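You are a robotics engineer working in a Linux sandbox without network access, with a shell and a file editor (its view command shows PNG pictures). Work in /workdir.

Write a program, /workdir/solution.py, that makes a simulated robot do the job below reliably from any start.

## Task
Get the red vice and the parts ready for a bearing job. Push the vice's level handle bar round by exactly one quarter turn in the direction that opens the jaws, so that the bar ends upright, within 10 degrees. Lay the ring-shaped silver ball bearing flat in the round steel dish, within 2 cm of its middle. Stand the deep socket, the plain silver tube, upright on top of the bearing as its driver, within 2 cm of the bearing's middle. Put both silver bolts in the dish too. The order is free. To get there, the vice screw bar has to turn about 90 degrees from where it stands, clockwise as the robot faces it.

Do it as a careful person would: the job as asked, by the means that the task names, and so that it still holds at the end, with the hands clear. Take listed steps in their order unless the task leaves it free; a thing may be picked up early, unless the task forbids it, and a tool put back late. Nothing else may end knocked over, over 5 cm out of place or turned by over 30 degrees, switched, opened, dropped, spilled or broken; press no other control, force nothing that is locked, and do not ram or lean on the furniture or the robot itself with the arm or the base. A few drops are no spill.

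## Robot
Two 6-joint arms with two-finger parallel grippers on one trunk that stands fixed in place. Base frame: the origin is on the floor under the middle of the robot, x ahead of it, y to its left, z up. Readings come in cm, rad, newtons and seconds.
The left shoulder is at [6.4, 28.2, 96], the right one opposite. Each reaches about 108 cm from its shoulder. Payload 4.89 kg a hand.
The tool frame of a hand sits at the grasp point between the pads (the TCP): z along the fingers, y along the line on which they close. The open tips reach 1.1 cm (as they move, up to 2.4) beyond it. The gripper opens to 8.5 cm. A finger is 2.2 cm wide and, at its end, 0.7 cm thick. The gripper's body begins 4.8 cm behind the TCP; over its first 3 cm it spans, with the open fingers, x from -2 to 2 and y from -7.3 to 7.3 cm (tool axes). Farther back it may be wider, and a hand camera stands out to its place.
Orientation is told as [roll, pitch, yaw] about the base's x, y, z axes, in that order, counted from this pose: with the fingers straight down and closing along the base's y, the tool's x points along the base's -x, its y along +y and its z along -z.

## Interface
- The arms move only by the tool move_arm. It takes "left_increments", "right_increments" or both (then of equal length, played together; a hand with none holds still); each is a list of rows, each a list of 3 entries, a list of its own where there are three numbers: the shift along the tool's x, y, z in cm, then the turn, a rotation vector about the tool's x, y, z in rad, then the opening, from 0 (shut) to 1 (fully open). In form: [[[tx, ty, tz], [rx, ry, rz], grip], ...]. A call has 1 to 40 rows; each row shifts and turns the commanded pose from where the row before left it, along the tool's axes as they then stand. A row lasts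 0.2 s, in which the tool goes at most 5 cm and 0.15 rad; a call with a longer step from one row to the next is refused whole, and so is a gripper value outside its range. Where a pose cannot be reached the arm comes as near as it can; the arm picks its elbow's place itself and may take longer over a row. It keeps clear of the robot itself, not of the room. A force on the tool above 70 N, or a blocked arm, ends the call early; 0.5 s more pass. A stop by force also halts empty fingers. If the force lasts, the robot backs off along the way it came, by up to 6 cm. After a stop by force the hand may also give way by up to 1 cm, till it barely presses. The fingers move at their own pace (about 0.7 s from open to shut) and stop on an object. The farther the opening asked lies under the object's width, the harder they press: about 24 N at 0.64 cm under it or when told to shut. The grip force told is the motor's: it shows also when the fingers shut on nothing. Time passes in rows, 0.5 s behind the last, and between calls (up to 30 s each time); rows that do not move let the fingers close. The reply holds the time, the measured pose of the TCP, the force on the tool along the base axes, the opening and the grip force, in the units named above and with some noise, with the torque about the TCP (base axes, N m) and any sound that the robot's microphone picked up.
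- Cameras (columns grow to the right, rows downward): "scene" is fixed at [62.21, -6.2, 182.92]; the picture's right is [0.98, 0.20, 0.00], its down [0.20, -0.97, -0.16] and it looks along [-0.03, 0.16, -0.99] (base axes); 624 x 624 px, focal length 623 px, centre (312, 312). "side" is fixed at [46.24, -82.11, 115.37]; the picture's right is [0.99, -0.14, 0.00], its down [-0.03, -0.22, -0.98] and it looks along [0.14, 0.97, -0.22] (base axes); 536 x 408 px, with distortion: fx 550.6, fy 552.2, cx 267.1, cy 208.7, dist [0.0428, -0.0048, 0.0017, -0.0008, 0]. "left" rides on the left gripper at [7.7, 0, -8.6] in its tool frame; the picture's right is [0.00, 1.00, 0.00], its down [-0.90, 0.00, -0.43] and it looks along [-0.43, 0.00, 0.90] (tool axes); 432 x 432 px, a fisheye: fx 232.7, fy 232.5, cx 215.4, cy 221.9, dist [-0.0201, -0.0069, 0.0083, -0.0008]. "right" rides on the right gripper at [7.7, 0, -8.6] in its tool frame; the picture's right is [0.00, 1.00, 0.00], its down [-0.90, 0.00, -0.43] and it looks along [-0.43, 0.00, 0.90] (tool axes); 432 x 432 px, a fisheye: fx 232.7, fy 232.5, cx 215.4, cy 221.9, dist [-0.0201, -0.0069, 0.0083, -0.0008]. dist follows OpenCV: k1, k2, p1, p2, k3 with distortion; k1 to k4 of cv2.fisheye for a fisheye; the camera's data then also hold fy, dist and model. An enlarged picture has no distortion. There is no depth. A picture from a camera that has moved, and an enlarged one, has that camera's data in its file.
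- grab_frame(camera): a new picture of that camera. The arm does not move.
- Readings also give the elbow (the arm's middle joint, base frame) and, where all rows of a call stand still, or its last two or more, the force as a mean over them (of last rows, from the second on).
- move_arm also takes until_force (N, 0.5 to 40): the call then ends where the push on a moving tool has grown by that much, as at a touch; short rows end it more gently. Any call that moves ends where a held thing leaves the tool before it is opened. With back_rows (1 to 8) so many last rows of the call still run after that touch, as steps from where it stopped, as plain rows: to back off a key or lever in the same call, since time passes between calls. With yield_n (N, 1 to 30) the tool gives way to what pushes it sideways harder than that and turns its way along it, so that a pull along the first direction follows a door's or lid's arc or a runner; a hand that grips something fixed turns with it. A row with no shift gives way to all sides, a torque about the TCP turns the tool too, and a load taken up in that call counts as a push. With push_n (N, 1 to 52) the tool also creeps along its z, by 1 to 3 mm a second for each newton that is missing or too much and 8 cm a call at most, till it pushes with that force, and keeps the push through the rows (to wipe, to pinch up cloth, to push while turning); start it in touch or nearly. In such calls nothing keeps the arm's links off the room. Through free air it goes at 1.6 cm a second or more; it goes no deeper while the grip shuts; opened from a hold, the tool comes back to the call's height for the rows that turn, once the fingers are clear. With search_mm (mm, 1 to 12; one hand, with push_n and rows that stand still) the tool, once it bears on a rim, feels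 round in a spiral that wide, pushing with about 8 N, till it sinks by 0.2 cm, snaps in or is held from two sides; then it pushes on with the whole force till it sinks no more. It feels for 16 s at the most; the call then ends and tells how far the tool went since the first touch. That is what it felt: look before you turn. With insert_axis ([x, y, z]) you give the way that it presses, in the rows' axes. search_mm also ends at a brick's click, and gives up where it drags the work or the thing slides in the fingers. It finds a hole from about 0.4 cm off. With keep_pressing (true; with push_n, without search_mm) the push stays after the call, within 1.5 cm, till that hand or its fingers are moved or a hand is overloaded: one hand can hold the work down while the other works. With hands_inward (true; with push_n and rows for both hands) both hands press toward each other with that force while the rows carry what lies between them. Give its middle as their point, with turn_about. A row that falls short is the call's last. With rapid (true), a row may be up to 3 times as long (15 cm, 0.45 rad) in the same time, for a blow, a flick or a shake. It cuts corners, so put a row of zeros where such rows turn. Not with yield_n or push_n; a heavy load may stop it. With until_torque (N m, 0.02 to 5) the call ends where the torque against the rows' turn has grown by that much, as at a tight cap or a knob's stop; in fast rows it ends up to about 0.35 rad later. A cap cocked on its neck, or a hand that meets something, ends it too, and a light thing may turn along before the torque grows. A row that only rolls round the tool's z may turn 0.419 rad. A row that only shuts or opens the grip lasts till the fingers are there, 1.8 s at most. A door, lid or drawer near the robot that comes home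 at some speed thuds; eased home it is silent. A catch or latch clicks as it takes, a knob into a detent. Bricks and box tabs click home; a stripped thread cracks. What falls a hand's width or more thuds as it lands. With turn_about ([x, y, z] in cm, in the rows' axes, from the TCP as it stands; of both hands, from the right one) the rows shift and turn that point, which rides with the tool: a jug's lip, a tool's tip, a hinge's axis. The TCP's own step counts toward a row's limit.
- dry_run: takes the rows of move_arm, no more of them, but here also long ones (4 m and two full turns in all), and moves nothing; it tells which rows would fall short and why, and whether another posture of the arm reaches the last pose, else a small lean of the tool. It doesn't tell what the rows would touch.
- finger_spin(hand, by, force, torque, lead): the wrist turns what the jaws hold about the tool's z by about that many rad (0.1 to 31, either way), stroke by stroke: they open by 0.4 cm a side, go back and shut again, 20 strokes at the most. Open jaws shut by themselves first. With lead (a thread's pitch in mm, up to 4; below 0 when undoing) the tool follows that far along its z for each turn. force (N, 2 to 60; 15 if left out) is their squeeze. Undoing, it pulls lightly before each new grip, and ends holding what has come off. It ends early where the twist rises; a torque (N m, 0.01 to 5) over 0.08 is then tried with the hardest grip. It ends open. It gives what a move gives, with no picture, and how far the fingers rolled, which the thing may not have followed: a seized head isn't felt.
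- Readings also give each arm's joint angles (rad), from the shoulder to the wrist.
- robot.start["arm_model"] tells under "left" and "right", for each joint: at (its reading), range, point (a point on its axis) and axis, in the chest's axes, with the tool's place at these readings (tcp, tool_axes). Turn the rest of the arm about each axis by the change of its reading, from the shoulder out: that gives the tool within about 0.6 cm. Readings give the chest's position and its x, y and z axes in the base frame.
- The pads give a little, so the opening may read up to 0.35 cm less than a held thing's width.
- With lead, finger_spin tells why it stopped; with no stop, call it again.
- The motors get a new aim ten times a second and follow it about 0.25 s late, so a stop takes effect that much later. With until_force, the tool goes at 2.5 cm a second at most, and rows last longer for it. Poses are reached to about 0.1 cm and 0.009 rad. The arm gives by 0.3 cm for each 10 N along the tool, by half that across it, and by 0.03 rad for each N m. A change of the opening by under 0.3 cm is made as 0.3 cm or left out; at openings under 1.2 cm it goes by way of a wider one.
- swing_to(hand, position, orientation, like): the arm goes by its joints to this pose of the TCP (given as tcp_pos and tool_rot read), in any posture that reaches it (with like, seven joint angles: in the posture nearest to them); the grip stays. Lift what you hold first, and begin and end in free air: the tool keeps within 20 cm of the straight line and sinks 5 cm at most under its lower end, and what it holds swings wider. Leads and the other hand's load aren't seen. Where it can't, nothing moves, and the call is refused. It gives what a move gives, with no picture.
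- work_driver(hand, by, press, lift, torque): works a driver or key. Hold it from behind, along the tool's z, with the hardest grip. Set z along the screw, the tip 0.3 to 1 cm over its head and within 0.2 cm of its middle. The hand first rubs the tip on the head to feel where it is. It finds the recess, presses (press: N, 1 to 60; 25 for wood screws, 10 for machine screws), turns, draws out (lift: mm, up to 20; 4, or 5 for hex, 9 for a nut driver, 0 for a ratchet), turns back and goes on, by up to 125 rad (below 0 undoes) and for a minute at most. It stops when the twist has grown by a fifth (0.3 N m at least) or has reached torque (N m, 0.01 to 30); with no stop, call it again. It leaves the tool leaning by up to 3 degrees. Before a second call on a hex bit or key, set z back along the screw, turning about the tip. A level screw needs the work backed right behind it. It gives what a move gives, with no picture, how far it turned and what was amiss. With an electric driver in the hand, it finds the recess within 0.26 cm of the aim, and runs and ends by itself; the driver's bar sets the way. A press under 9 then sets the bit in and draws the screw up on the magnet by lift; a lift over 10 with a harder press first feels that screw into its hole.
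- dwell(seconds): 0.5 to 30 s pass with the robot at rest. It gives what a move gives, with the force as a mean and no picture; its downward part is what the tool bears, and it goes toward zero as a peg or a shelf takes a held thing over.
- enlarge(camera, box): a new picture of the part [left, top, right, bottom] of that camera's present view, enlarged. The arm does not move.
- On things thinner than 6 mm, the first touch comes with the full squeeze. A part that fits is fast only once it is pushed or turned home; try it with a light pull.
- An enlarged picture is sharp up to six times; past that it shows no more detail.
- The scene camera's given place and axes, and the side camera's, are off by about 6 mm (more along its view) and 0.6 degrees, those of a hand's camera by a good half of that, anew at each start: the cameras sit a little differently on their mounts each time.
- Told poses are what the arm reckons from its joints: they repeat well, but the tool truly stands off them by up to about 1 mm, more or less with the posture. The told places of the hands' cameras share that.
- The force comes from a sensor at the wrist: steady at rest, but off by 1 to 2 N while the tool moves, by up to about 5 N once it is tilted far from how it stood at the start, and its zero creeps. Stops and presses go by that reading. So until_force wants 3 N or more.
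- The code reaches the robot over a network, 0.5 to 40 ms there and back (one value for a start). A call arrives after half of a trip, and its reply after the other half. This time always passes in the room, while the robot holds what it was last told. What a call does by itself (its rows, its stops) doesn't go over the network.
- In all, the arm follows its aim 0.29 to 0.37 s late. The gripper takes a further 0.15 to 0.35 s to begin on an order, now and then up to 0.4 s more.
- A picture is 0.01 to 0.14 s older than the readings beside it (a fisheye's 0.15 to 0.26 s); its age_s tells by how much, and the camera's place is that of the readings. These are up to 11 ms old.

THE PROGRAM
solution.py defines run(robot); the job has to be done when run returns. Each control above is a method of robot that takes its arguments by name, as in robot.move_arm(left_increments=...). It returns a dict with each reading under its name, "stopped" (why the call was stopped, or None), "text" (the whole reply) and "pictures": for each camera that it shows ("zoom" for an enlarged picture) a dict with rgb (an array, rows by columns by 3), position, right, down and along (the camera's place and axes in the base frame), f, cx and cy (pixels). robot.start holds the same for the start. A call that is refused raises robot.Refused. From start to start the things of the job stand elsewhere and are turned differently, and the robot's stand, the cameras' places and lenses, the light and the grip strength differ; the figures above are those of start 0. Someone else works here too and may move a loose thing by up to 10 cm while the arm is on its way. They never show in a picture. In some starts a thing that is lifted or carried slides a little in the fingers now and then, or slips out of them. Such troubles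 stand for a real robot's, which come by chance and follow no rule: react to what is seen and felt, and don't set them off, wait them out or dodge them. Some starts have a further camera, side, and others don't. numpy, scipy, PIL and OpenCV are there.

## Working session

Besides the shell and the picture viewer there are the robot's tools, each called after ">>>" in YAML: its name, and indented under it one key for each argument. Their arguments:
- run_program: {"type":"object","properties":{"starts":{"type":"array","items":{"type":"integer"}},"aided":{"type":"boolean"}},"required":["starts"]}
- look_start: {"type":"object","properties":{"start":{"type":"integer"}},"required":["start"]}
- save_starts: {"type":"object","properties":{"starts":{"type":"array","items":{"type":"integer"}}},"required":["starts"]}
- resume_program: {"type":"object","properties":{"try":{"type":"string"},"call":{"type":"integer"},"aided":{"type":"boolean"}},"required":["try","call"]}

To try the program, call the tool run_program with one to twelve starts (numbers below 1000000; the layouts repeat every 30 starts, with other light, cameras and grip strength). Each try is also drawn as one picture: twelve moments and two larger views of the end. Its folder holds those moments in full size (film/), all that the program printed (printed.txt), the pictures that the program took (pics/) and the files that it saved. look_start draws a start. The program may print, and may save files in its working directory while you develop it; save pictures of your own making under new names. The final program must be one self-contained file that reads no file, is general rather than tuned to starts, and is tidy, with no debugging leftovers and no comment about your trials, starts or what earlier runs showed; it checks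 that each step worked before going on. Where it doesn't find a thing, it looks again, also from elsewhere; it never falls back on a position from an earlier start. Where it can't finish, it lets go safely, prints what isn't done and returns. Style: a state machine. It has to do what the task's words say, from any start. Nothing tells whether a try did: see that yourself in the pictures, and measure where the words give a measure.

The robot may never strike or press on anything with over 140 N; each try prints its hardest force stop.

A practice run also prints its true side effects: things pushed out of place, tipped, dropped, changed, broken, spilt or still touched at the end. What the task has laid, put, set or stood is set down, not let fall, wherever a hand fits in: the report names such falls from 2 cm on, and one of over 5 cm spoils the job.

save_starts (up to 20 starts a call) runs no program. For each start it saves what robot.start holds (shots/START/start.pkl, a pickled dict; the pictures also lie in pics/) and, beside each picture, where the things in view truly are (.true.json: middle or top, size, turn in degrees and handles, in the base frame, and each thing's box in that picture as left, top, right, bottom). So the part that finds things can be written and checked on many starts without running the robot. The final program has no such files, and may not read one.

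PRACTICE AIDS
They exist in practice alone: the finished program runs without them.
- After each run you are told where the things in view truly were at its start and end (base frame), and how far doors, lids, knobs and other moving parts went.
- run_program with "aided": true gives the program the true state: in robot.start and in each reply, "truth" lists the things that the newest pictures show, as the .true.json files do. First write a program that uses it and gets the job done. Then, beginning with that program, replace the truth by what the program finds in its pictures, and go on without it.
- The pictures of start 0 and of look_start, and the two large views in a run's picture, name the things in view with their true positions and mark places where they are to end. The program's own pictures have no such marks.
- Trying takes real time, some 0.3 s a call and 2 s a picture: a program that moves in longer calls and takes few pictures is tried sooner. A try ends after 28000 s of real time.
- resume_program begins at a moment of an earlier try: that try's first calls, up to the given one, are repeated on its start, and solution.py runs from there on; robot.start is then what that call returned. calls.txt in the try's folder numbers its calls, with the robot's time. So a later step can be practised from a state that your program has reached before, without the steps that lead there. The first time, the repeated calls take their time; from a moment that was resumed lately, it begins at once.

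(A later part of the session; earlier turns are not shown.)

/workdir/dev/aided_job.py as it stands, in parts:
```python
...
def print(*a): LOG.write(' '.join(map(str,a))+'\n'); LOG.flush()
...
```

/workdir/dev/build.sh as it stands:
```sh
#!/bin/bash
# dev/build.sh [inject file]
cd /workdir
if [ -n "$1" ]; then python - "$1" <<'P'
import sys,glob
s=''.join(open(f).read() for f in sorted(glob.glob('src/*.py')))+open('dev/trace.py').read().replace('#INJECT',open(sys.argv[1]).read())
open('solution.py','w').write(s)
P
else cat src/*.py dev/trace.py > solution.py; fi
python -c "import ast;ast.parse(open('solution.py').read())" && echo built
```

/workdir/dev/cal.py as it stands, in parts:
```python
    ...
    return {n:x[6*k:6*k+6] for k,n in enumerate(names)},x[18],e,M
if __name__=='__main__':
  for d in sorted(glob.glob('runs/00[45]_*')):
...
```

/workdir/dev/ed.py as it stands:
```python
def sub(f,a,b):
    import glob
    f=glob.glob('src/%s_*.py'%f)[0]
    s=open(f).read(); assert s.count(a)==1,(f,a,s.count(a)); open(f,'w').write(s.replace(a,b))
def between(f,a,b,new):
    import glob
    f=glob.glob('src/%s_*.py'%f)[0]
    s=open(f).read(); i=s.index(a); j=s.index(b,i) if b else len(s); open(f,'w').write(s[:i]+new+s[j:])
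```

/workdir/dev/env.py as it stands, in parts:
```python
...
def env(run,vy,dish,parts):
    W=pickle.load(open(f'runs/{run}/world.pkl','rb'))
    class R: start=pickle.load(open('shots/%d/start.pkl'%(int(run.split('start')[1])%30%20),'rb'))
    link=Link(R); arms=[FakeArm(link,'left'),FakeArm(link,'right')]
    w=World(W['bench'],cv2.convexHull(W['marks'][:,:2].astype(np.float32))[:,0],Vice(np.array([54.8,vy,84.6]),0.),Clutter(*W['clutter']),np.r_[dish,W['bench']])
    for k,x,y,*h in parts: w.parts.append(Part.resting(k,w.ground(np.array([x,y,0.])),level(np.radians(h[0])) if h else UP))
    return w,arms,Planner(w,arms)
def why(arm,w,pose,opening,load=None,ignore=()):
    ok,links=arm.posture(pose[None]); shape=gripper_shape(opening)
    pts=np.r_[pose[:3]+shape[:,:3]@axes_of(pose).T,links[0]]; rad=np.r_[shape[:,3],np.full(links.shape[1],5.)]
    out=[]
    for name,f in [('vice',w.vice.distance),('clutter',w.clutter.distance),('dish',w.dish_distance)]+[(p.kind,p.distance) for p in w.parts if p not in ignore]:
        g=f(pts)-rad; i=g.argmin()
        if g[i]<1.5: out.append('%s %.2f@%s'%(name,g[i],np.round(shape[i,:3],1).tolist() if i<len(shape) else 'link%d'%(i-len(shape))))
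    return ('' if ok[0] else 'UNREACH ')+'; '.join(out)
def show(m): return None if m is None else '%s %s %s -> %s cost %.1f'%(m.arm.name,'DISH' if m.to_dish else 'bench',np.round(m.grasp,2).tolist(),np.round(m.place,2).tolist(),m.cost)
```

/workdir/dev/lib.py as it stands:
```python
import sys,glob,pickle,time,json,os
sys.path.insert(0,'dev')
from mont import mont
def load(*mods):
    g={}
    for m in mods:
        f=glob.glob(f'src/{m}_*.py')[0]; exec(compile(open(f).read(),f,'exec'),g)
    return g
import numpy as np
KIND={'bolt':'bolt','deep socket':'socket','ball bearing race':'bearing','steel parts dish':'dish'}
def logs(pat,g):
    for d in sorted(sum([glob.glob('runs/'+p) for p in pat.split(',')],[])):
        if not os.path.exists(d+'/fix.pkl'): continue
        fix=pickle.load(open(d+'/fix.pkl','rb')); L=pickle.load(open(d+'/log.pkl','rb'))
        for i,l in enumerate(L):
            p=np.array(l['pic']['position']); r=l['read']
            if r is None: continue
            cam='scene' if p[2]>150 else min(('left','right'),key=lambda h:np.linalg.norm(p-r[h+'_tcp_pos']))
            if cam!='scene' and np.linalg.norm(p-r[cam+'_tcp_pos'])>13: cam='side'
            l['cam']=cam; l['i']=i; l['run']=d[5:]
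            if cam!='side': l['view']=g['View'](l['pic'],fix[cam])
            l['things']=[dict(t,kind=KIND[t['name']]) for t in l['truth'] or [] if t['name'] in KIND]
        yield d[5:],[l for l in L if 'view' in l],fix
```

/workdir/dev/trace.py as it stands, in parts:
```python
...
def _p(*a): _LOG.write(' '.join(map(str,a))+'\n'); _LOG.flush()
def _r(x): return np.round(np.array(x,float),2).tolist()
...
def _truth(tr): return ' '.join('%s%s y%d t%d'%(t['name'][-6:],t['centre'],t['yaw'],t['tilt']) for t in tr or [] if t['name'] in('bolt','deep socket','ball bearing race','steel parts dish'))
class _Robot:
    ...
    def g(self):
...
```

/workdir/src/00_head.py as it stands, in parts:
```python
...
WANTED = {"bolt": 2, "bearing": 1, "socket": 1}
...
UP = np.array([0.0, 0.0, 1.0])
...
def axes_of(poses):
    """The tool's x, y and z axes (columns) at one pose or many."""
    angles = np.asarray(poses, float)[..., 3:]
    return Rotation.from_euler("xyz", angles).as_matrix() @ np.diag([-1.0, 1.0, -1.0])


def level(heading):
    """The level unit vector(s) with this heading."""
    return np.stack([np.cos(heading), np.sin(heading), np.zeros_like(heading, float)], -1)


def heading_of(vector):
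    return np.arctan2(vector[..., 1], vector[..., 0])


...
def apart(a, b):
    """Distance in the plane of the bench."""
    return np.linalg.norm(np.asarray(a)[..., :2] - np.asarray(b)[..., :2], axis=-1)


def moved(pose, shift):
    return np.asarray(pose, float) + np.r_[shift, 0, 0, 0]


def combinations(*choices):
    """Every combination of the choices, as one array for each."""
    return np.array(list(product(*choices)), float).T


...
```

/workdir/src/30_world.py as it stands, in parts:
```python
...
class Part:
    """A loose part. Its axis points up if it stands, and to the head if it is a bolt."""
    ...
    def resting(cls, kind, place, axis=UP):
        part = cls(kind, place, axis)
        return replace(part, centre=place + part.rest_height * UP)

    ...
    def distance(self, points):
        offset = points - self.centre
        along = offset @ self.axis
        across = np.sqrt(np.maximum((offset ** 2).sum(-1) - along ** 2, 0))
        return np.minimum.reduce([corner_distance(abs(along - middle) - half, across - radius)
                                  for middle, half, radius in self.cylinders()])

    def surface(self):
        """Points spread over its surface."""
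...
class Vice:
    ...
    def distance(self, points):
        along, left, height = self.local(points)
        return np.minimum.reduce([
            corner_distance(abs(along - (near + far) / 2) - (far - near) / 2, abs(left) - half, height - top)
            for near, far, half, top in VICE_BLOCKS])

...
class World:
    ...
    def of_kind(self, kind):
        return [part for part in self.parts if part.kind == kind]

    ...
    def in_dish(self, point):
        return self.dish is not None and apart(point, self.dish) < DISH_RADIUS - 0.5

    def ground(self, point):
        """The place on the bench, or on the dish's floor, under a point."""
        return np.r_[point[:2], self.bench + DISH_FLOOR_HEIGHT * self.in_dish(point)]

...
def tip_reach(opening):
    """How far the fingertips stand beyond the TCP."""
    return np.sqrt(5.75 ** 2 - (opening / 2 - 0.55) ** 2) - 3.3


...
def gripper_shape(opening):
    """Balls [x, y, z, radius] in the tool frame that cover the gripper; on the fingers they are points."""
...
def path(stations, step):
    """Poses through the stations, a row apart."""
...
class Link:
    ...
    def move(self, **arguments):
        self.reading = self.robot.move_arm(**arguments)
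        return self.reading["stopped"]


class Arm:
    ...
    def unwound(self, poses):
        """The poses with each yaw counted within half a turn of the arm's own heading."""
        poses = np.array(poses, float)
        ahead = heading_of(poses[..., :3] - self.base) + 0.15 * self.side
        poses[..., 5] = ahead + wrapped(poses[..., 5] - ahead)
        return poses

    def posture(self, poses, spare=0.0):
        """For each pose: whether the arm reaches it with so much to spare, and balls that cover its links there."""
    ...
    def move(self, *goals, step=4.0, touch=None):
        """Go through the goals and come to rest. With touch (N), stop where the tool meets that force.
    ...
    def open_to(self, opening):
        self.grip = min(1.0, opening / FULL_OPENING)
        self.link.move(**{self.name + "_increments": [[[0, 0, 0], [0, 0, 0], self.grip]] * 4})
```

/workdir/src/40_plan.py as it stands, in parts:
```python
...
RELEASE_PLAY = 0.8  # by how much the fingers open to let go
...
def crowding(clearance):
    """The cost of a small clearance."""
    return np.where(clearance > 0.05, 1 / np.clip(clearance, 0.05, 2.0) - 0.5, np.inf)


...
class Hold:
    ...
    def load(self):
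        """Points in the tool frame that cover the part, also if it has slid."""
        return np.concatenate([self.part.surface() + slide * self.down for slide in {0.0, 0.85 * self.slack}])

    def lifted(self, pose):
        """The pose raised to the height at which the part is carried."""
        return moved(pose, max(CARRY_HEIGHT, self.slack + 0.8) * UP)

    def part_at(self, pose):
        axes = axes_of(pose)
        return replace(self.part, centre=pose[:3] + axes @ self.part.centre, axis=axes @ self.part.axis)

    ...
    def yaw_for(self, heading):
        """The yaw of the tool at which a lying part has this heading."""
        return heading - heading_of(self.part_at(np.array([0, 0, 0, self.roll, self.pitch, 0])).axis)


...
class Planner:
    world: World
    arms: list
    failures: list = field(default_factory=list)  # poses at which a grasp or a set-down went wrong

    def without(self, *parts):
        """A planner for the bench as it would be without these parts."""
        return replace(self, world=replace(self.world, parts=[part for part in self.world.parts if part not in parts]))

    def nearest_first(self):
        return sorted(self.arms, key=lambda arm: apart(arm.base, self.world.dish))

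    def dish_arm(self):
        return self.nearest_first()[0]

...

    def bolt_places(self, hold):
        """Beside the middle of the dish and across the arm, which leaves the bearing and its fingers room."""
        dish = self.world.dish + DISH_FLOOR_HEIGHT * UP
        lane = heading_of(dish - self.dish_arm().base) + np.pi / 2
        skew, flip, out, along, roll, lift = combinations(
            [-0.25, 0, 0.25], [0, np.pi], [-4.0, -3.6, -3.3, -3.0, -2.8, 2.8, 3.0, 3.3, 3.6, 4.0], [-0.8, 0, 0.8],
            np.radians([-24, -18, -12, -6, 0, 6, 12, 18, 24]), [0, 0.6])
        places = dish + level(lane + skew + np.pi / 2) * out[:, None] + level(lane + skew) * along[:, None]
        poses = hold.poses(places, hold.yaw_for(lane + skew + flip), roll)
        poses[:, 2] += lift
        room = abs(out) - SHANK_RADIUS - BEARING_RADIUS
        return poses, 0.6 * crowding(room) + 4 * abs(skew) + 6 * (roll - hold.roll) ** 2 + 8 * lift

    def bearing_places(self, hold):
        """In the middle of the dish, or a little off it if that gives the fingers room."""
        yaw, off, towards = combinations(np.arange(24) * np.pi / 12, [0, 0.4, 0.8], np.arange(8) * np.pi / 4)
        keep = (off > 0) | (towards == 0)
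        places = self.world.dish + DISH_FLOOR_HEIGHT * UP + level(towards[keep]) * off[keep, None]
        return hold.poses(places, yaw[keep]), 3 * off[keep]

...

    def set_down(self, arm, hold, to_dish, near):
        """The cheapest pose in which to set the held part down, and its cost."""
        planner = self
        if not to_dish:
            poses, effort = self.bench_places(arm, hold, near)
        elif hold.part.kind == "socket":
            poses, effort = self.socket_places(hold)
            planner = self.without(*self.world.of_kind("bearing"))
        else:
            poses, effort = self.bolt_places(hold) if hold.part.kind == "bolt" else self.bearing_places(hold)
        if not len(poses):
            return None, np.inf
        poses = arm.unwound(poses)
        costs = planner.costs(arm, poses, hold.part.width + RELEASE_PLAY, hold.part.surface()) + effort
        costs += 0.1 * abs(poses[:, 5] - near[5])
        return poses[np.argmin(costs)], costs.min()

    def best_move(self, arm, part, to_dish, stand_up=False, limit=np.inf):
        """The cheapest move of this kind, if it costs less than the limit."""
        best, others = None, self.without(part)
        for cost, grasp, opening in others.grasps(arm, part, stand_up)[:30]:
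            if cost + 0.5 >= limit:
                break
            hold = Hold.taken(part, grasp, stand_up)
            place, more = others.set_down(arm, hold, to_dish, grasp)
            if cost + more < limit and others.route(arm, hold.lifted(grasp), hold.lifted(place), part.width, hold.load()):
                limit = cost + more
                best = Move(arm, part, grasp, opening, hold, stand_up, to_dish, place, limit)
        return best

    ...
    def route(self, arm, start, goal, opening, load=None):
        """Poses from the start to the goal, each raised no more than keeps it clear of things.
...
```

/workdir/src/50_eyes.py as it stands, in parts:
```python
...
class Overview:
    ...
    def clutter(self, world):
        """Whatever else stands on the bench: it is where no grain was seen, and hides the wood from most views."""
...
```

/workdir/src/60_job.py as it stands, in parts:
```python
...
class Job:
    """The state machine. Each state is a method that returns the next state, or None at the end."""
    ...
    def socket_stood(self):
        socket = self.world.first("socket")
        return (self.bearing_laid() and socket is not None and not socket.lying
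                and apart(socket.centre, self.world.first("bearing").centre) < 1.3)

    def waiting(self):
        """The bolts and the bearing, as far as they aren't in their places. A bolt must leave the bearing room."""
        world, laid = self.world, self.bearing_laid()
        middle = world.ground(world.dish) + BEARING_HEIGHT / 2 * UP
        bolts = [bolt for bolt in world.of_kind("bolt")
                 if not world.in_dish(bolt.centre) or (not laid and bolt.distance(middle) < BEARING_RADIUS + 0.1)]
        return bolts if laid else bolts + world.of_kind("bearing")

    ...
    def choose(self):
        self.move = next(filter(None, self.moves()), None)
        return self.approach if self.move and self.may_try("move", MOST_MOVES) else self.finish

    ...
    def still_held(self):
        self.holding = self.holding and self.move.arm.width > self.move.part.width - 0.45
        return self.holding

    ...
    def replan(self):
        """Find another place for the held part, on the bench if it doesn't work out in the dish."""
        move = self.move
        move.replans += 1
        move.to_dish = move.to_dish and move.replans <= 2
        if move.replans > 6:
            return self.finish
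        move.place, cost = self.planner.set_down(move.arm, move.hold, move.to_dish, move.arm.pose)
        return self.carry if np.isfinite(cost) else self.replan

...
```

```bash
cd /workdir; cat > /tmp/a.py <<'E'
import sys; sys.path.insert(0,'dev')
from env import *
w,arms,pl=env('013_start45',7,[99.86,18.82],[])
arm=arms[0]; dish=w.dish+1.4*UP; lane=heading_of(dish-arm.base)+np.pi/2
b=Part.resting('bearing',dish)
for d in (0,15,30):
  for p in (-10,-15,-20,-25,-30):
    pose=np.array([0,0,0,0,np.radians(p),lane-np.pi/2+np.radians(d)]); pose[:3]=b.centre-axes_of(pose)[:,2]*1.9
    print(d,p,why(arm,w,pose,4.8),arm.posture(moved(pose,7*UP)[None],.5)[0],np.round(arm.posture(pose[None])[1][0][[3,6,8,9]],0).tolist())
E
python /tmp/a.py; grep -E 'choose>.*bearing' runs/013_start15/log.txt | cut -c1-200; grep -E '^survey' runs/013_start15/log.txt | tail -n 3| cut -c1-230
```

```text
0 -10 UNREACH clutter -3.00@link12 [False] [[86.0, 21.0, 106.0], [87.0, 37.0, 106.0], [83.0, 34.0, 105.0], [79.0, 35.0, 105.0]]
0 -15 clutter -1.77@link6; dish 1.46@[1.4, -5.6, -2.0] [ True] [[84.0, 21.0, 105.0], [85.0, 37.0, 105.0], [81.0, 35.0, 105.0], [77.0, 35.0, 106.0]]
0 -20 clutter -3.16@link6; dish 1.27@[1.4, 5.6, -2.0] [ True] [[82.0, 22.0, 103.0], [83.0, 38.0, 103.0], [79.0, 35.0, 104.0], [75.0, 36.0, 105.0]]
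0 -25 clutter -3.23@link6; dish 1.08@[1.4, 5.6, -2.0] [ True] [[80.0, 22.0, 101.0], [81.0, 38.0, 101.0], [78.0, 36.0, 103.0], [74.0, 36.0, 104.0]]
0 -30 clutter -4.00@link6; dish 0.87@[1.4, 5.6, -2.0] [ True] [[79.0, 23.0, 100.0], [80.0, 38.0, 100.0], [76.0, 36.0, 101.0], [72.0, 37.0, 103.0]]
15 -10 UNREACH clutter -2.34@link12 [False] [[86.0, 20.0, 106.0], [87.0, 36.0, 106.0], [83.0, 33.0, 105.0], [79.0, 34.0, 105.0]]
15 -15 clutter -1.10@link6; dish 1.46@[1.4, -5.6, -2.0] [False] [[84.0, 20.0, 105.0], [85.0, 35.0, 105.0], [81.0, 33.0, 105.0], [77.0, 34.0, 105.0]]
15 -20 clutter -2.15@link6; dish 1.27@[1.4, -5.6, -2.0] [ True] [[82.0, 20.0, 103.0], [83.0, 35.0, 103.0], [79.0, 33.0, 104.0], [76.0, 34.0, 105.0]]
15 -25 clutter -1.97@link6; dish 1.08@[1.4, -5.6, -2.0] [ True] [[80.0, 20.0, 101.0], [82.0, 35.0, 101.0], [78.0, 33.0, 103.0], [74.0, 34.0, 104.0]]
15 -30 clutter -1.13@link6; dish 0.87@[1.4, -5.6, -2.0] [ True] [[78.0, 20.0, 100.0], [80.0, 35.0, 100.0], [76.0, 33.0, 101.0], [73.0, 34.0, 103.0]]
30 -10 UNREACH clutter -1.60@link12 [False] [[86.0, 19.0, 106.0], [88.0, 34.0, 106.0], [83.0, 32.0, 106.0], [79.0, 33.0, 105.0]]
30 -15 clutter 0.09@link12; dish 1.46@[1.4, 5.6, -2.0] [False] [[84.0, 18.0, 105.0], [86.0, 34.0, 105.0], [82.0, 32.0, 105.0], [78.0, 32.0, 105.0]]
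30 -20 clutter -0.33@link6; dish 1.27@[1.4, 5.6, -2.0] [ True] [[82.0, 18.0, 103.0], [84.0, 33.0, 103.0], [80.0, 31.0, 104.0], [76.0, 32.0, 105.0]]
30 -25 clutter -0.06@link6; dish 1.08@[1.4, 5.6, -2.0] [ True] [[80.0, 17.0, 102.0], [83.0, 33.0, 102.0], [78.0, 31.0, 103.0], [75.0, 31.0, 104.0]]
30 -30 clutter 0.90@link6; dish 0.87@[1.4, 5.6, -2.0] [ True] [[79.0, 17.0, 100.0], [81.0, 32.0, 100.0], [77.0, 30.0, 101.0], [73.0, 31.0, 103.0]]
choose>approach [523 cpu 163] left bearing[78.08, -14.52, 80.59] h0 s0.81 DISH [77.13, -14.27, 82.7, 0.0, -0.44, -0.26] open 5.7 -> [99.41, 18.8, 84.1, 0.0, -0.44, 0.26] cost 7.5
survey>choose [523 cpu 161] dish[99.8, 18.49] bolt[103.3, 16.89, 82.24] h70 s0.52 bolt[97.1, 18.74, 82.24] h-103 s0.46 socket[68.28, -5.32, 82.99] h0 s0.71 bearing[78.08, -14.52, 80.59] h0 s0.81
survey>choose [566 cpu 164] dish[99.8, 18.49] bearing[100.45, 19.04, 81.99] h0 s0.82 bolt[103.35, 16.89, 82.24] h70 s0.54 bolt[97.1, 18.74, 82.24] h-103 s0.50 socket[68.28, -5.37, 82.99] h0 s0.70
survey>choose [613 cpu 166] dish[99.8, 18.49] bearing[100.47, 19.06, 81.99] h0 s0.53 socket[100.67, 18.96, 85.59] h0 s0.78 bolt[103.35, 16.89, 82.24] h66 s0.51 bolt[97.1, 18.74, 82.24] h-103 s0.50
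```

```bash
cd /workdir; python - <<'P'
import sys; sys.path.insert(0,'dev')
from ed import *
between('40','    def bolt_places(self','    def bearing_places(','''    def bearing_ways(self):
        """The cheapest ways to lay the bearing: their costs, and the points that it and the fingertips then take up."""
        arm, bearing = self.dish_arm(), Part.resting("bearing", self.world.ground(self.world.dish))
        pitch, yaw = combinations(np.radians(np.arange(-35, 36, 5)), np.arange(24) * np.pi / 12)
        poses, opening = np.c_[np.zeros((len(yaw), 4)), pitch, yaw], bearing.width + RELEASE_PLAY
        poses[:, :3] = bearing.centre - axes_of(poses)[:, :, 2] * (tip_reach(bearing.width) - 0.2)
        costs = self.without(*self.world.of_kind("bearing"), *self.world.of_kind("socket")).costs(arm, arm.unwound(poses), opening)
        costs += 8 * pitch ** 2
        best = np.argmin(costs.reshape(-1, 24), 0) * 24 + np.arange(24)
        tips = gripper_shape(opening)[gripper_shape(opening)[:, 2] > tip_reach(opening) - 2, :3]
        return costs[best], np.array([np.r_[pose[:3] + tips @ axes_of(pose).T, bearing.surface()] for pose in poses[best]])

    def bolt_spots(self):
        """Places and headings for a bolt round the middle of the dish, and what laying the bearing would then cost."""
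        world = self.world
        key = (*world.dish, *(part for part in world.parts if world.in_dish(part.centre)))
        if key not in self.spots:
            side, out, along, flip = combinations(np.arange(24) * np.pi / 12, [2.8, 3.1, 3.5, 3.9, 4.3], [-0.8, 0, 0.8], [-1, 1])
            headings = side + flip * np.pi / 2
            places = world.ground(world.dish) + out[:, None] * level(side) + along[:, None] * level(headings)
            costs, points = self.bearing_ways()
            gaps = [Part.resting("bolt", place, level(heading)).distance(points).min(1) for place, heading in zip(places, headings)]
            costs = np.minimum((costs + crowding(np.array(gaps) - 0.1)).min(1), 30)
            keep = costs < costs.min() + 15
            self.spots[key] = places[keep], headings[keep], costs[keep] - costs.min()
        return self.spots[key]

    def bolt_places(self, hold):
        """Where the bolt leaves the bearing room; if need be with the tool rolled, or from a little above the floor."""
        places, headings, costs = self.bolt_spots()
        index, roll, lift = combinations(range(len(places)), np.radians(np.arange(-24, 25, 6)), [0, 0.6])
        index = index.astype(int)
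        poses = hold.poses(places[index], hold.yaw_for(headings[index]), roll)
        poses[:, 2] += lift
        return poses, costs[index] + 6 * (roll - hold.roll) ** 2 + 8 * lift

''')
sub('40','''went wrong

''','''went wrong
    spots: dict = field(default_factory=dict)  # what bolt_spots has worked out, by the dish's place and contents

''')
sub('40','def set_down(self, arm, hold, to_dish, near):','def set_down(self, arm, hold, to_dish, near, limit=np.inf):')
sub('40','''        """The cheapest pose in which to set the held part down, and its cost."""''','''        """The cheapest pose in which to set the held part down and its cost; None and the limit if none costs less."""''')
between('40','''        if not len(poses):
            return None, np.inf''','    def best_move(','''        poses, best = arm.unwound(poses), None
        effort = effort + 0.1 * abs(poses[:, 5] - near[5])
        for batch in np.array_split(np.argsort(effort), 1 + len(poses) // 300):
            if not len(batch) or effort[batch[0]] >= limit:
                break
            costs = planner.costs(arm, poses[batch], hold.part.width + RELEASE_PLAY, hold.part.surface()) + effort[batch]
            if costs.min() < limit:
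                best, limit = poses[batch[np.argmin(costs)]], costs.min()
        return best, limit

''')
sub('40','''            place, more = others.set_down(arm, hold, to_dish, grasp)
            if cost + more < limit and others.route(''','''            place, more = others.set_down(arm, hold, to_dish, grasp, limit - cost)
            if place is not None and others.route(''')
sub('60','''        move.place, cost = self.planner.set_down(move.arm, move.hold, move.to_dish, move.arm.pose)
        return self.carry if np.isfinite(cost) else self.replan''','''        move.place, _ = self.planner.set_down(move.arm, move.hold, move.to_dish, move.arm.pose)
        return self.replan if move.place is None else self.carry''')
P
cat > dev/seq.py <<'E'
import sys; sys.path.insert(0,'dev')
from env import *
RUN={7:'013_start45',12:'013_start17',17:'012_start12'}
def sim(vy,dish,parts=None,seed=0,verbose=False,run=None):
    rng=np.random.default_rng(seed)
    parts=parts or [('bolt',84,vy-24,rng.uniform(0,360)),('bolt',70,vy-30,rng.uniform(0,360)),('socket',92,vy-32),('bearing',79,vy-33)]
    w,arms,pl=env(run or RUN[vy],vy,dish,parts)
    solid=w.clutter.distances<0; solid[...,23:]=False; w.clutter.distances=ndimage.distance_transform_edt(~solid)-.5
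    j=Job.__new__(Job); j.world,j.planner,j.arms,j.tries=w,pl,arms,Counter(); out=[]; t0=time.time()
    while j.choose()==j.approach and len(out)<14:
        m=j.move; out.append('%s%s%s%.0f'%(m.arm.name[0],m.part.kind[:2],'>' if m.to_dish else '_',m.cost))
        if verbose: print(m.part.kind,show(m),'|',why(m.arm,w,m.place,m.part.width+.8,ignore=[m.part]))
        p=m.hold.part_at(m.place); g=w.ground(p.centre)+np.r_[rng.normal(0,.15,2),0]
        if p.kind=='socket' and m.to_dish: g[2]+=1.2
        w.parts[w.parts.index(m.part)]=Part.resting(p.kind,g,level(heading_of(p.axis)+rng.normal(0,.04)) if p.lying else UP)
    ok=j.socket_stood() and not j.waiting()
    return ('ok  ' if ok else 'FAIL')+' '+' '.join(out)+' %.0fs'%(time.time()-t0)
if __name__=='__main__':
    for vy,x,dy in eval(sys.argv[1]): print(vy,x,dy,sim(vy,[x,vy+dy],seed=x+int(dy),verbose=len(sys.argv)>2),flush=True)
E
python dev/seq.py '[(7,100,11.7)]' v; (python dev/seq.py '[(7,x,d) for x in (82,88,94,100) for d in (6,13,19)]' > /tmp/s1.txt &  python dev/seq.py '[(17,x,d) for x in (82,88,94,100) for d in (6,13,19)]' > /tmp/s2.txt; wait); cat /tmp/s1.txt /tmp/s2.txt
```

```text
bolt right bench [84.0, -17.0, 82.57, 0.0, 0.0, 0.97] -> [73.02, -11.09, 82.57, 0.0, 0.0, -0.67] cost 0.6 | 
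bolt left DISH [72.5, -10.96, 82.9, 0.07, -0.26, -0.66] -> [99.6, 22.33, 84.39, 0.42, -0.26, -0.26] cost 3.5 | clutter 1.05@link6; dish 0.58@[1.1, 1.6, 2.4]
bolt left DISH [70.26, -22.53, 82.77, 0.0, -0.26, -2.08] -> [102.23, 16.77, 84.39, -0.42, -0.26, 1.31] cost 5.6 | clutter 1.02@link6; dish 1.24@[1.1, -1.6, 2.4]
bearing left DISH [78.14, -25.14, 82.63, 0.0, -0.52, -0.79] -> [98.82, 18.38, 84.03, 0.0, -0.52, 0.26] cost 3.4 | clutter 0.93@link6; dish 0.92@[1.4, 5.6, -2.0]; bolt 0.93@[-1.1, 3.1, 2.1]; bolt 0.62@[-1.1, -3.4, 1.8]
socket right bench [92.0, -25.0, 84.52, 0.0, 0.0, 0.26] -> [73.02, -11.09, 84.52, 0.0, 0.0, 0.52] cost 0.7 | 
socket left DISH [72.78, -10.98, 84.38, 0.0, -0.35, -0.52] -> [99.52, 18.47, 86.98, 0.0, -0.35, 0.26] cost 1.1 | 
7 100 11.7 ok   rbo_1 lbo>4 lbo>6 lbe>3 rso_1 lso>1 36s
7 82 6 ok   rbo>1 lbo>2 rbe>1 rso>1 11s
7 82 13 ok   rbo>2 lbo>1 rbe>2 rso>2 9s
7 82 19 ok   lbo>2 lbo>2 lbe>4 rso>2 10s
7 88 6 ok   rbo>3 lbo>1 rbe>3 rso>2 8s
7 88 13 ok   lbo>2 lbo>1 lbe>3 rso>3 9s
7 88 19 ok   rbo_1 lbo>1 lbo>2 lbe>3 rso_1 lso>0 20s
7 94 6 ok   lbo>2 lbo>2 rbe_0 lbe>1 rso_1 lso>0 10s
7 94 13 ok   rbo_1 lbo>1 lbo>2 lbe>2 rso_1 lso>0 17s
7 94 19 ok   lbo>4 lbo>2 rbe_0 lbe>1 rso_1 lso>1 15s
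7 100 6 ok   lbo>4 lbo>5 lbe>2 rso_1 lso>2 24s
7 100 13 ok   lbo>6 lbo>6 lbe>3 rso_1 lso>2 28s
7 100 19 ok   lbo>4 lbo>22 lbe>5 rso_1 lso>1 36s
17 82 6 ok   lbo>2 lbo>1 lbe>1 rso>2 12s
17 82 13 ok   lbo>1 lbo>1 lbe>1 lso>3 10s
17 82 19 ok   lbo>1 lbo>2 lbe>2 lso>3 12s
17 88 6 ok   lbo>1 lbo>1 lbe>1 lso>3 10s
17 88 13 ok   lbo>1 lbo>1 lbe>1 lso>3 7s
17 88 19 ok   lbo>2 lbo>1 lbe>1 lso>3 9s
17 94 6 ok   lbo>1 lbo>1 lbe>1 lso>3 10s
17 94 13 ok   lbo>2 lbo>1 lbe>1 lso>3 7s
17 94 19 ok   lbo>2 lbo>2 lbe>1 lso>3 11s
17 100 6 ok   lbo>2 lbo>4 lbe>1 lso>3 23s
17 100 13 ok   lbo>2 lbo>4 lbe>2 lso>3 21s
17 100 19 ok   lbo>2 lbo>7 lbe>4 lso>4 26s
```

```bash
cd /workdir; grep -c "def bolt_spots" src/40_plan.py; dev/build.sh; ls runs | tail -n 7
```

```text
1
built
012_start31
013_start10
013_start15
013_start17
013_start40
013_start45
013_start70
```

>>> run_program:
  starts: [45,75,36,47,35,61]
  aided: true

```text
start 45: the program ran to its end; ended at 349 s after 167 calls; force stops 0; side effects: none; picture: runs/014_start45/film.png
truly, at the start (base frame, cm): vice screw bar middle [55.0, 7.0, 84.6], turned to 0.0 degrees (shut 0.0, open 200.0); ball bearing race middle [78.2, -14.5, 80.6], turned -104.0 degrees; steel parts dish middle [100.0, 18.7, 82.1], turned -92.0 degrees; deep socket middle [68.4, -5.3, 83.0], turned 121.0 degrees; bolt middle [86.2, -7.9, 80.9], turned -151.0 degrees; bolt middle [95.0, -5.9, 80.9], turned -42.0 degrees; bench grinder plug middle [64.8, 24.5, 88.5], turned 90.0 degrees; bench grinder wheels middle [83.0, 45.0, 92.5], turned to 0.0 degrees (shut 0.0, open 180.0); bench grinder cord middle [71.3, 28.9, 81.2]; vice jaw middle [62.5, 7.0, 87.0], slid to 0.0 (shut 0.0, open 8.0)
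truly, at the end (base frame, cm): vice screw bar middle [54.8, 7.0, 84.6], turned to 89.5 degrees (shut 0.0, open 200.0); ball bearing race middle [99.9, 18.7, 82.0], turned -16.0 degrees; steel parts dish middle [100.0, 18.7, 82.1], turned -92.0 degrees; deep socket middle [99.9, 18.8, 85.6], turned 61.0 degrees; bolt middle [100.4, 23.6, 82.3], turned 172.0 degrees; bolt middle [103.6, 15.6, 82.3], turned 48.0 degrees; bench grinder plug middle [64.8, 24.5, 88.5], turned 90.0 degrees; bench grinder wheels middle [83.0, 45.0, 92.5], turned to 0.0 degrees (shut 0.0, open 180.0); bench grinder cord middle [71.3, 28.9, 81.2]
truly, parts that move: vice screw bar turns from 0 (shut) to 200 (open) degrees: 0 at the start, 0 to 89.5 on the way, 89.5 at the end; bench grinder wheels turns from 0 (shut) to 180 (open) degrees: 0 at the start, 0 to 0 on the way, 0 at the end; vice jaw slides from 0 (shut) to 80 (open) mm: 0 at the start, 0 to 1.5 on the way, 1.5 at the end; shop scale tare button slides from 0 (shut) to 2 (open) mm: -0 at the start, -0 to -0 on the way, -0 at the end
The job is done.

start 75: the program ran to its end; ended at 340 s after 167 calls; force stops 0; side effects: none; picture: runs/014_start75/film.png
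truly, at the start (base frame, cm): vice screw bar middle [55.0, 7.0, 84.6], turned to 0.0 degrees (shut 0.0, open 200.0); ball bearing race middle [78.2, -14.5, 80.6], turned -104.0 degrees; steel parts dish middle [100.0, 18.7, 82.1], turned -92.0 degrees; deep socket middle [68.4, -5.3, 83.0], turned 121.0 degrees; bolt middle [86.2, -7.9, 80.9], turned -151.0 degrees; bolt middle [95.0, -5.9, 80.9], turned -42.0 degrees; bench grinder plug middle [64.8, 24.5, 88.5], turned 90.0 degrees; bench grinder cord middle [71.3, 28.9, 81.2]; bench grinder wheels middle [83.0, 45.0, 92.5], turned to 0.0 degrees (shut 0.0, open 180.0); vice jaw middle [62.5, 7.0, 87.0], slid to 0.0 (shut 0.0, open 8.0)
truly, at the end (base frame, cm): vice screw bar middle [54.8, 7.0, 84.6], turned to 90.1 degrees (shut 0.0, open 200.0); ball bearing race middle [99.9, 18.5, 82.0], turned -58.0 degrees; steel parts dish middle [100.0, 18.7, 82.1], turned -92.0 degrees; deep socket middle [100.0, 18.6, 85.6], turned 46.0 degrees; bolt middle [97.4, 17.1, 82.3], turned 120.0 degrees; bolt middle [100.3, 23.3, 82.3], turned -7.0 degrees; bench grinder plug middle [64.8, 24.5, 88.5], turned 90.0 degrees; bench grinder wheels middle [83.0, 45.0, 92.5], turned to 0.0 degrees (shut 0.0, open 180.0); bench grinder cord middle [71.3, 28.9, 81.2]
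truly, parts that move: vice screw bar turns from 0 (shut) to 200 (open) degrees: 0 at the start, 0 to 90.1 on the way, 90.1 at the end; bench grinder wheels turns from 0 (shut) to 180 (open) degrees: 0 at the start, 0 to 0 on the way, 0 at the end; vice jaw slides from 0 (shut) to 80 (open) mm: 0 at the start, 0 to 1.5 on the way, 1.5 at the end; shop scale tare button slides from 0 (shut) to 2 (open) mm: -0 at the start, -0 to -0 on the way, -0 at the end
The job is done.

start 36: the program ran to its end; ended at 531 s after 268 calls; force stops 0; side effects: none; picture: runs/014_start36/film.png
truly, at the start (base frame, cm): vice screw bar middle [55.0, 12.0, 84.6], turned to 0.0 degrees (shut 0.0, open 200.0); ball bearing race middle [68.9, 1.2, 80.6], turned -27.0 degrees; steel parts dish middle [86.3, 31.4, 82.1], turned 173.0 degrees; deep socket middle [70.7, -26.6, 83.0], turned -149.0 degrees; bolt middle [89.0, -27.0, 80.9], turned -128.0 degrees; bolt middle [83.7, -19.7, 80.9], turned -45.0 degrees; bench grinder plug middle [64.9, 29.5, 88.5], turned 90.0 degrees; vice jaw middle [62.5, 12.0, 87.0], slid to 0.0 (shut 0.0, open 8.0); bench grinder cord middle [71.3, 33.9, 81.2]
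truly, at the end (base frame, cm): vice screw bar middle [54.8, 12.0, 84.6], turned to 89.7 degrees (shut 0.0, open 200.0); ball bearing race middle [86.5, 31.3, 82.0], turned -63.0 degrees; steel parts dish middle [86.3, 31.4, 82.1], turned 173.0 degrees; deep socket middle [86.3, 31.3, 85.6], turned -53.0 degrees; bolt middle [88.0, 28.3, 82.3], turned -149.0 degrees; bolt middle [83.2, 34.2, 82.3], turned 50.0 degrees; bench grinder plug middle [64.9, 29.5, 88.5], turned 90.0 degrees; bench grinder cord middle [71.3, 33.9, 81.2]; bench grinder wheels middle [83.0, 50.0, 92.5], turned to 0.0 degrees (shut 0.0, open 180.0); vice jaw middle [62.3, 12.0, 87.0], slid to 0.15 (shut 0.0, open 8.0)
truly, parts that move: vice screw bar turns from 0 (shut) to 200 (open) degrees: 0 at the start, 0 to 89.7 on the way, 89.7 at the end; vice jaw slides from 0 (shut) to 80 (open) mm: 0 at the start, 0 to 1.5 on the way, 1.5 at the end; bench grinder wheels turns from 0 (shut) to 180 (open) degrees: 0 at the start, 0 to 0 on the way, 0 at the end; shop scale tare button slides from 0 (shut) to 2 (open) mm: -0 at the start, -0 to -0 on the way, -0 at the end
The job is done.

start 47: the program ran to its end; ended at 422 s after 200 calls; force stops 0; side effects: none; picture: runs/014_start47/film.png
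truly, at the start (base frame, cm): vice screw bar middle [55.0, 12.0, 84.6], turned to 0.0 degrees (shut 0.0, open 200.0); ball bearing race middle [68.3, -20.6, 80.6], turned -21.0 degrees; steel parts dish middle [89.5, 29.4, 82.1], turned 26.0 degrees; deep socket middle [77.3, -5.5, 83.0], turned 117.0 degrees; bolt middle [83.2, -24.7, 80.9], turned 78.0 degrees; bolt middle [82.2, 4.4, 80.9], turned 12.0 degrees; vice jaw middle [62.5, 12.0, 87.0], slid to 0.0 (shut 0.0, open 8.0); bench grinder plug middle [64.9, 29.5, 88.5], turned 90.0 degrees; bench grinder cord middle [71.3, 33.9, 81.2]
truly, at the end (base frame, cm): vice screw bar middle [54.8, 12.0, 84.6], turned to 89.9 degrees (shut 0.0, open 200.0); ball bearing race middle [89.4, 29.3, 82.0], turned 9.0 degrees; steel parts dish middle [89.5, 29.4, 82.1], turned 26.0 degrees; deep socket middle [89.3, 29.3, 85.6], turned 119.0 degrees; bolt middle [90.4, 25.8, 82.3], turned 15.0 degrees; bolt middle [88.5, 32.9, 82.3], turned 14.0 degrees; bench grinder plug middle [64.9, 29.5, 88.5], turned 90.0 degrees; bench grinder cord middle [71.3, 33.9, 81.2]; bench grinder wheels middle [83.0, 50.0, 92.5], turned to 0.0 degrees (shut 0.0, open 180.0); vice jaw middle [62.3, 12.0, 87.0], slid to 0.15 (shut 0.0, open 8.0)
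truly, parts that move: vice screw bar turns from 0 (shut) to 200 (open) degrees: 0 at the start, 0 to 89.9 on the way, 89.9 at the end; vice jaw slides from 0 (shut) to 80 (open) mm: 0 at the start, 0 to 1.5 on the way, 1.5 at the end; bench grinder wheels turns from 0 (shut) to 180 (open) degrees: 0 at the start, 0 to 0 on the way, 0 at the end; shop scale tare button slides from 0 (shut) to 2 (open) mm: -0 at the start, -0 to -0 on the way, -0 at the end
The job is done.

start 35: the program ran to its end; ended at 298 s after 148 calls; force stops 0; side effects: none; picture: runs/014_start35/film.png
truly, at the start (base frame, cm): vice screw bar middle [55.0, 12.0, 84.6], turned to 0.0 degrees (shut 0.0, open 200.0); ball bearing race middle [89.6, -21.2, 80.6], turned 147.0 degrees; steel parts dish middle [74.2, -4.6, 82.1], turned 99.0 degrees; deep socket middle [71.9, -16.7, 83.0], turned 71.0 degrees; bolt middle [78.3, -21.9, 80.9], turned 33.0 degrees; bolt middle [88.5, -8.5, 80.9], turned 115.0 degrees; vice jaw middle [62.5, 12.0, 87.0], slid to 0.0 (shut 0.0, open 8.0); bench grinder cord middle [71.3, 33.9, 81.2]
truly, at the end (base frame, cm): vice screw bar middle [54.8, 12.0, 84.6], turned to 91.5 degrees (shut 0.0, open 200.0); ball bearing race middle [74.3, -4.8, 82.0], turned 116.0 degrees; steel parts dish middle [74.2, -4.6, 82.1], turned 99.0 degrees; deep socket middle [74.2, -4.8, 85.6], turned 68.0 degrees; bolt middle [70.9, -2.8, 82.3], turned 58.0 degrees; bolt middle [77.6, -5.7, 82.3], turned 75.0 degrees; bench grinder plug middle [64.9, 29.5, 88.5], turned 90.0 degrees; bench grinder cord middle [71.3, 33.9, 81.2]; bench grinder wheels middle [83.0, 50.0, 92.5], turned to 0.0 degrees (shut 0.0, open 180.0); vice jaw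 middle [62.3, 12.0, 87.0], slid to 0.15 (shut 0.0, open 8.0)
truly, parts that move: vice screw bar turns from 0 (shut) to 200 (open) degrees: 0 at the start, 0 to 91.5 on the way, 91.5 at the end; vice jaw slides from 0 (shut) to 80 (open) mm: 0 at the start, 0 to 1.5 on the way, 1.5 at the end; bench grinder wheels turns from 0 (shut) to 180 (open) degrees: 0 at the start, 0 to 0 on the way, 0 at the end; shop scale tare button slides from 0 (shut) to 2 (open) mm: -0 at the start, -0 to -0 on the way, -0 at the end
The job is done.

start 61: the program ran to its end; ended at 348 s after 163 calls; force stops 0; side effects: none; picture: runs/014_start61/film.png
truly, at the start (base frame, cm): vice screw bar middle [55.0, 7.0, 84.6], turned to 0.0 degrees (shut 0.0, open 200.0); ball bearing race middle [93.2, -8.5, 80.6], turned -93.0 degrees; steel parts dish middle [94.7, 16.1, 82.1], turned -59.0 degrees; deep socket middle [73.4, -15.6, 83.0], turned 83.0 degrees; bolt middle [87.2, -15.3, 80.9], turned -3.0 degrees; bolt middle [68.0, -30.1, 80.9], turned -40.0 degrees; bench grinder plug middle [64.8, 24.5, 88.5], turned 90.0 degrees; vice jaw middle [62.5, 7.0, 87.0], slid to 0.0 (shut 0.0, open 8.0); bench grinder cord middle [71.3, 28.9, 81.2]; bench grinder wheels middle [83.0, 45.0, 92.5], turned to 0.0 degrees (shut 0.0, open 180.0)
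truly, at the end (base frame, cm): vice screw bar middle [54.8, 7.0, 84.6], turned to 89.8 degrees (shut 0.0, open 200.0); ball bearing race middle [94.9, 15.8, 82.0], turned -62.0 degrees; steel parts dish middle [94.7, 16.1, 82.1], turned -59.0 degrees; deep socket middle [94.9, 15.9, 85.6], turned 78.0 degrees; bolt middle [92.0, 18.4, 82.3], turned 61.0 degrees; bolt middle [98.6, 15.0, 82.3], turned 67.0 degrees; bench grinder plug middle [64.8, 24.5, 88.5], turned 90.0 degrees; bench grinder wheels middle [83.0, 45.0, 92.5], turned to 0.0 degrees (shut 0.0, open 180.0); bench grinder cord middle [71.3, 28.9, 81.2]
truly, parts that move: vice screw bar turns from 0 (shut) to 200 (open) degrees: 0 at the start, 0 to 89.8 on the way, 89.8 at the end; vice jaw slides from 0 (shut) to 80 (open) mm: 0 at the start, 0 to 1.5 on the way, 1.5 at the end; bench grinder wheels turns from 0 (shut) to 180 (open) degrees: 0 at the start, 0 to 0 on the way, 0 at the end; shop scale tare button slides from 0 (shut) to 2 (open) mm: -0 at the start, -0 to -0 on the way, -0 at the end
The job is done.
```

```bash
cd /workdir; python dev/brief.py '014_*' | grep -v 'job is done' | cut -c40-500; cat > dev/inj_drop.py <<'E'
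_KINDS=['bolt','bearing','socket']; _RANGE=(0,5.5)
_carry=Job.carry
def _drop(self):
    m=self.move
    if not hasattr(self,'inj'):
        rng=np.random.default_rng(int(self.robot.start['pictures']['scene']['rgb'][::9,::9].sum())+_SEED)
        k=_KINDS[rng.integers(len(_KINDS))]; self.inj=[k,rng.integers(WANTED[k]),rng.uniform(*_RANGE)]; _p('    INJ',self.inj)
    if m.to_dish and m.part.kind==self.inj[0] and self.still_held():
        self.inj[1]-=1
        if self.inj[1]==-1:
            way=path(self.planner.route(m.arm,m.arm.pose,m.hold.lifted(m.place),round(m.arm.width,1),m.hold.load()),.5)
            d=np.array([apart(m.hold.part_at(p).centre,self.world.dish) for p in way]); i=np.argmax(d<=max(self.inj[2],d.min()))
            if m.arm.move(*way[i%4:i+1:4],step=2.5) is None:
                _p('    DROP',_r(m.hold.part_at(m.arm.pose).centre)); m.arm.open_to(m.part.width+1); m.arm.open_to(0)
    return _carry(self)
Job.carry=_drop
_survey=Job.survey
def _sv(self):
    n=_survey(self); _p('      true',_truth(self.robot.truth)); return n
Job.survey=_sv
_SEED=0
E
sed -i "s/_KINDS=.*; _RANGE/_KINDS=['bolt','bearing','bearing','socket','socket']; _RANGE/" dev/inj_drop.py; dev/build.sh dev/inj_drop.py
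```

```text
6) turn_bar>turn_bar | r bolt DISH 1.4 T0.82 | r bolt DISH 1.4 T0.87 | r bearing DISH 0.7 T0.94 | r socket DISH 0.2 T4.29 choose>finish finish>None[297 cpu 50]
0) turn_bar>turn_bar | r bolt bench 0.9 T0.87 | l bolt DISH 2.5 <slip> | l bolt DISH 1.2 <slip> | l bolt DISH 2.5 T0.92 | l bolt DISH 1.3 T0.84 | l bearing DISH 1.5 <slip> | l bearing DISH 0.6 <slip> | l bearing DISH 0.5 <slip> | l bearing DISH 0.5 T0.96 | l socket DISH 0.9 T1.12 choose>finish finish>None[531 cpu 88]
2) turn_bar>turn_bar | l bolt DISH 4.2 T0.67 | l bolt DISH 6.4 T0.77 | l bearing DISH 3.0 grasp>survey | l bearing DISH 3.1 T0.98 | l socket DISH 1.5 T0.87 choose>finish finish>None[348 cpu 54]
) turn_bar>turn_bar | r bolt bench 2.0 approach>survey | r bolt bench 2.0 grasp>survey | l bolt DISH 1.2 T0.77 | r bolt bench 2.1 T0.9 | l bolt DISH 1.2 T0.82 | l bearing DISH 0.6 T0.98 | l socket DISH 0.0 T0.88 choose>finish finish>None[421 cpu 85]
3) turn_bar>turn_bar | l bolt DISH 2.6 T0.87 | l bolt DISH 4.2 <slip> | l bolt DISH 4.2 T1.18 | l bearing DISH 4.4 T0.95 | l socket DISH 0.3 T0.98 choose>finish finish>None[347 cpu 48]
8) turn_bar>turn_bar | l bolt DISH 4.1 T0.97 | l bolt DISH 5.1 T0.68 | l bearing DISH 2.5 <slip> | l bearing DISH 2.5 T0.94 | l socket DISH 1.5 T0.94 choose>finish finish>None[339 cpu 52]
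built
```

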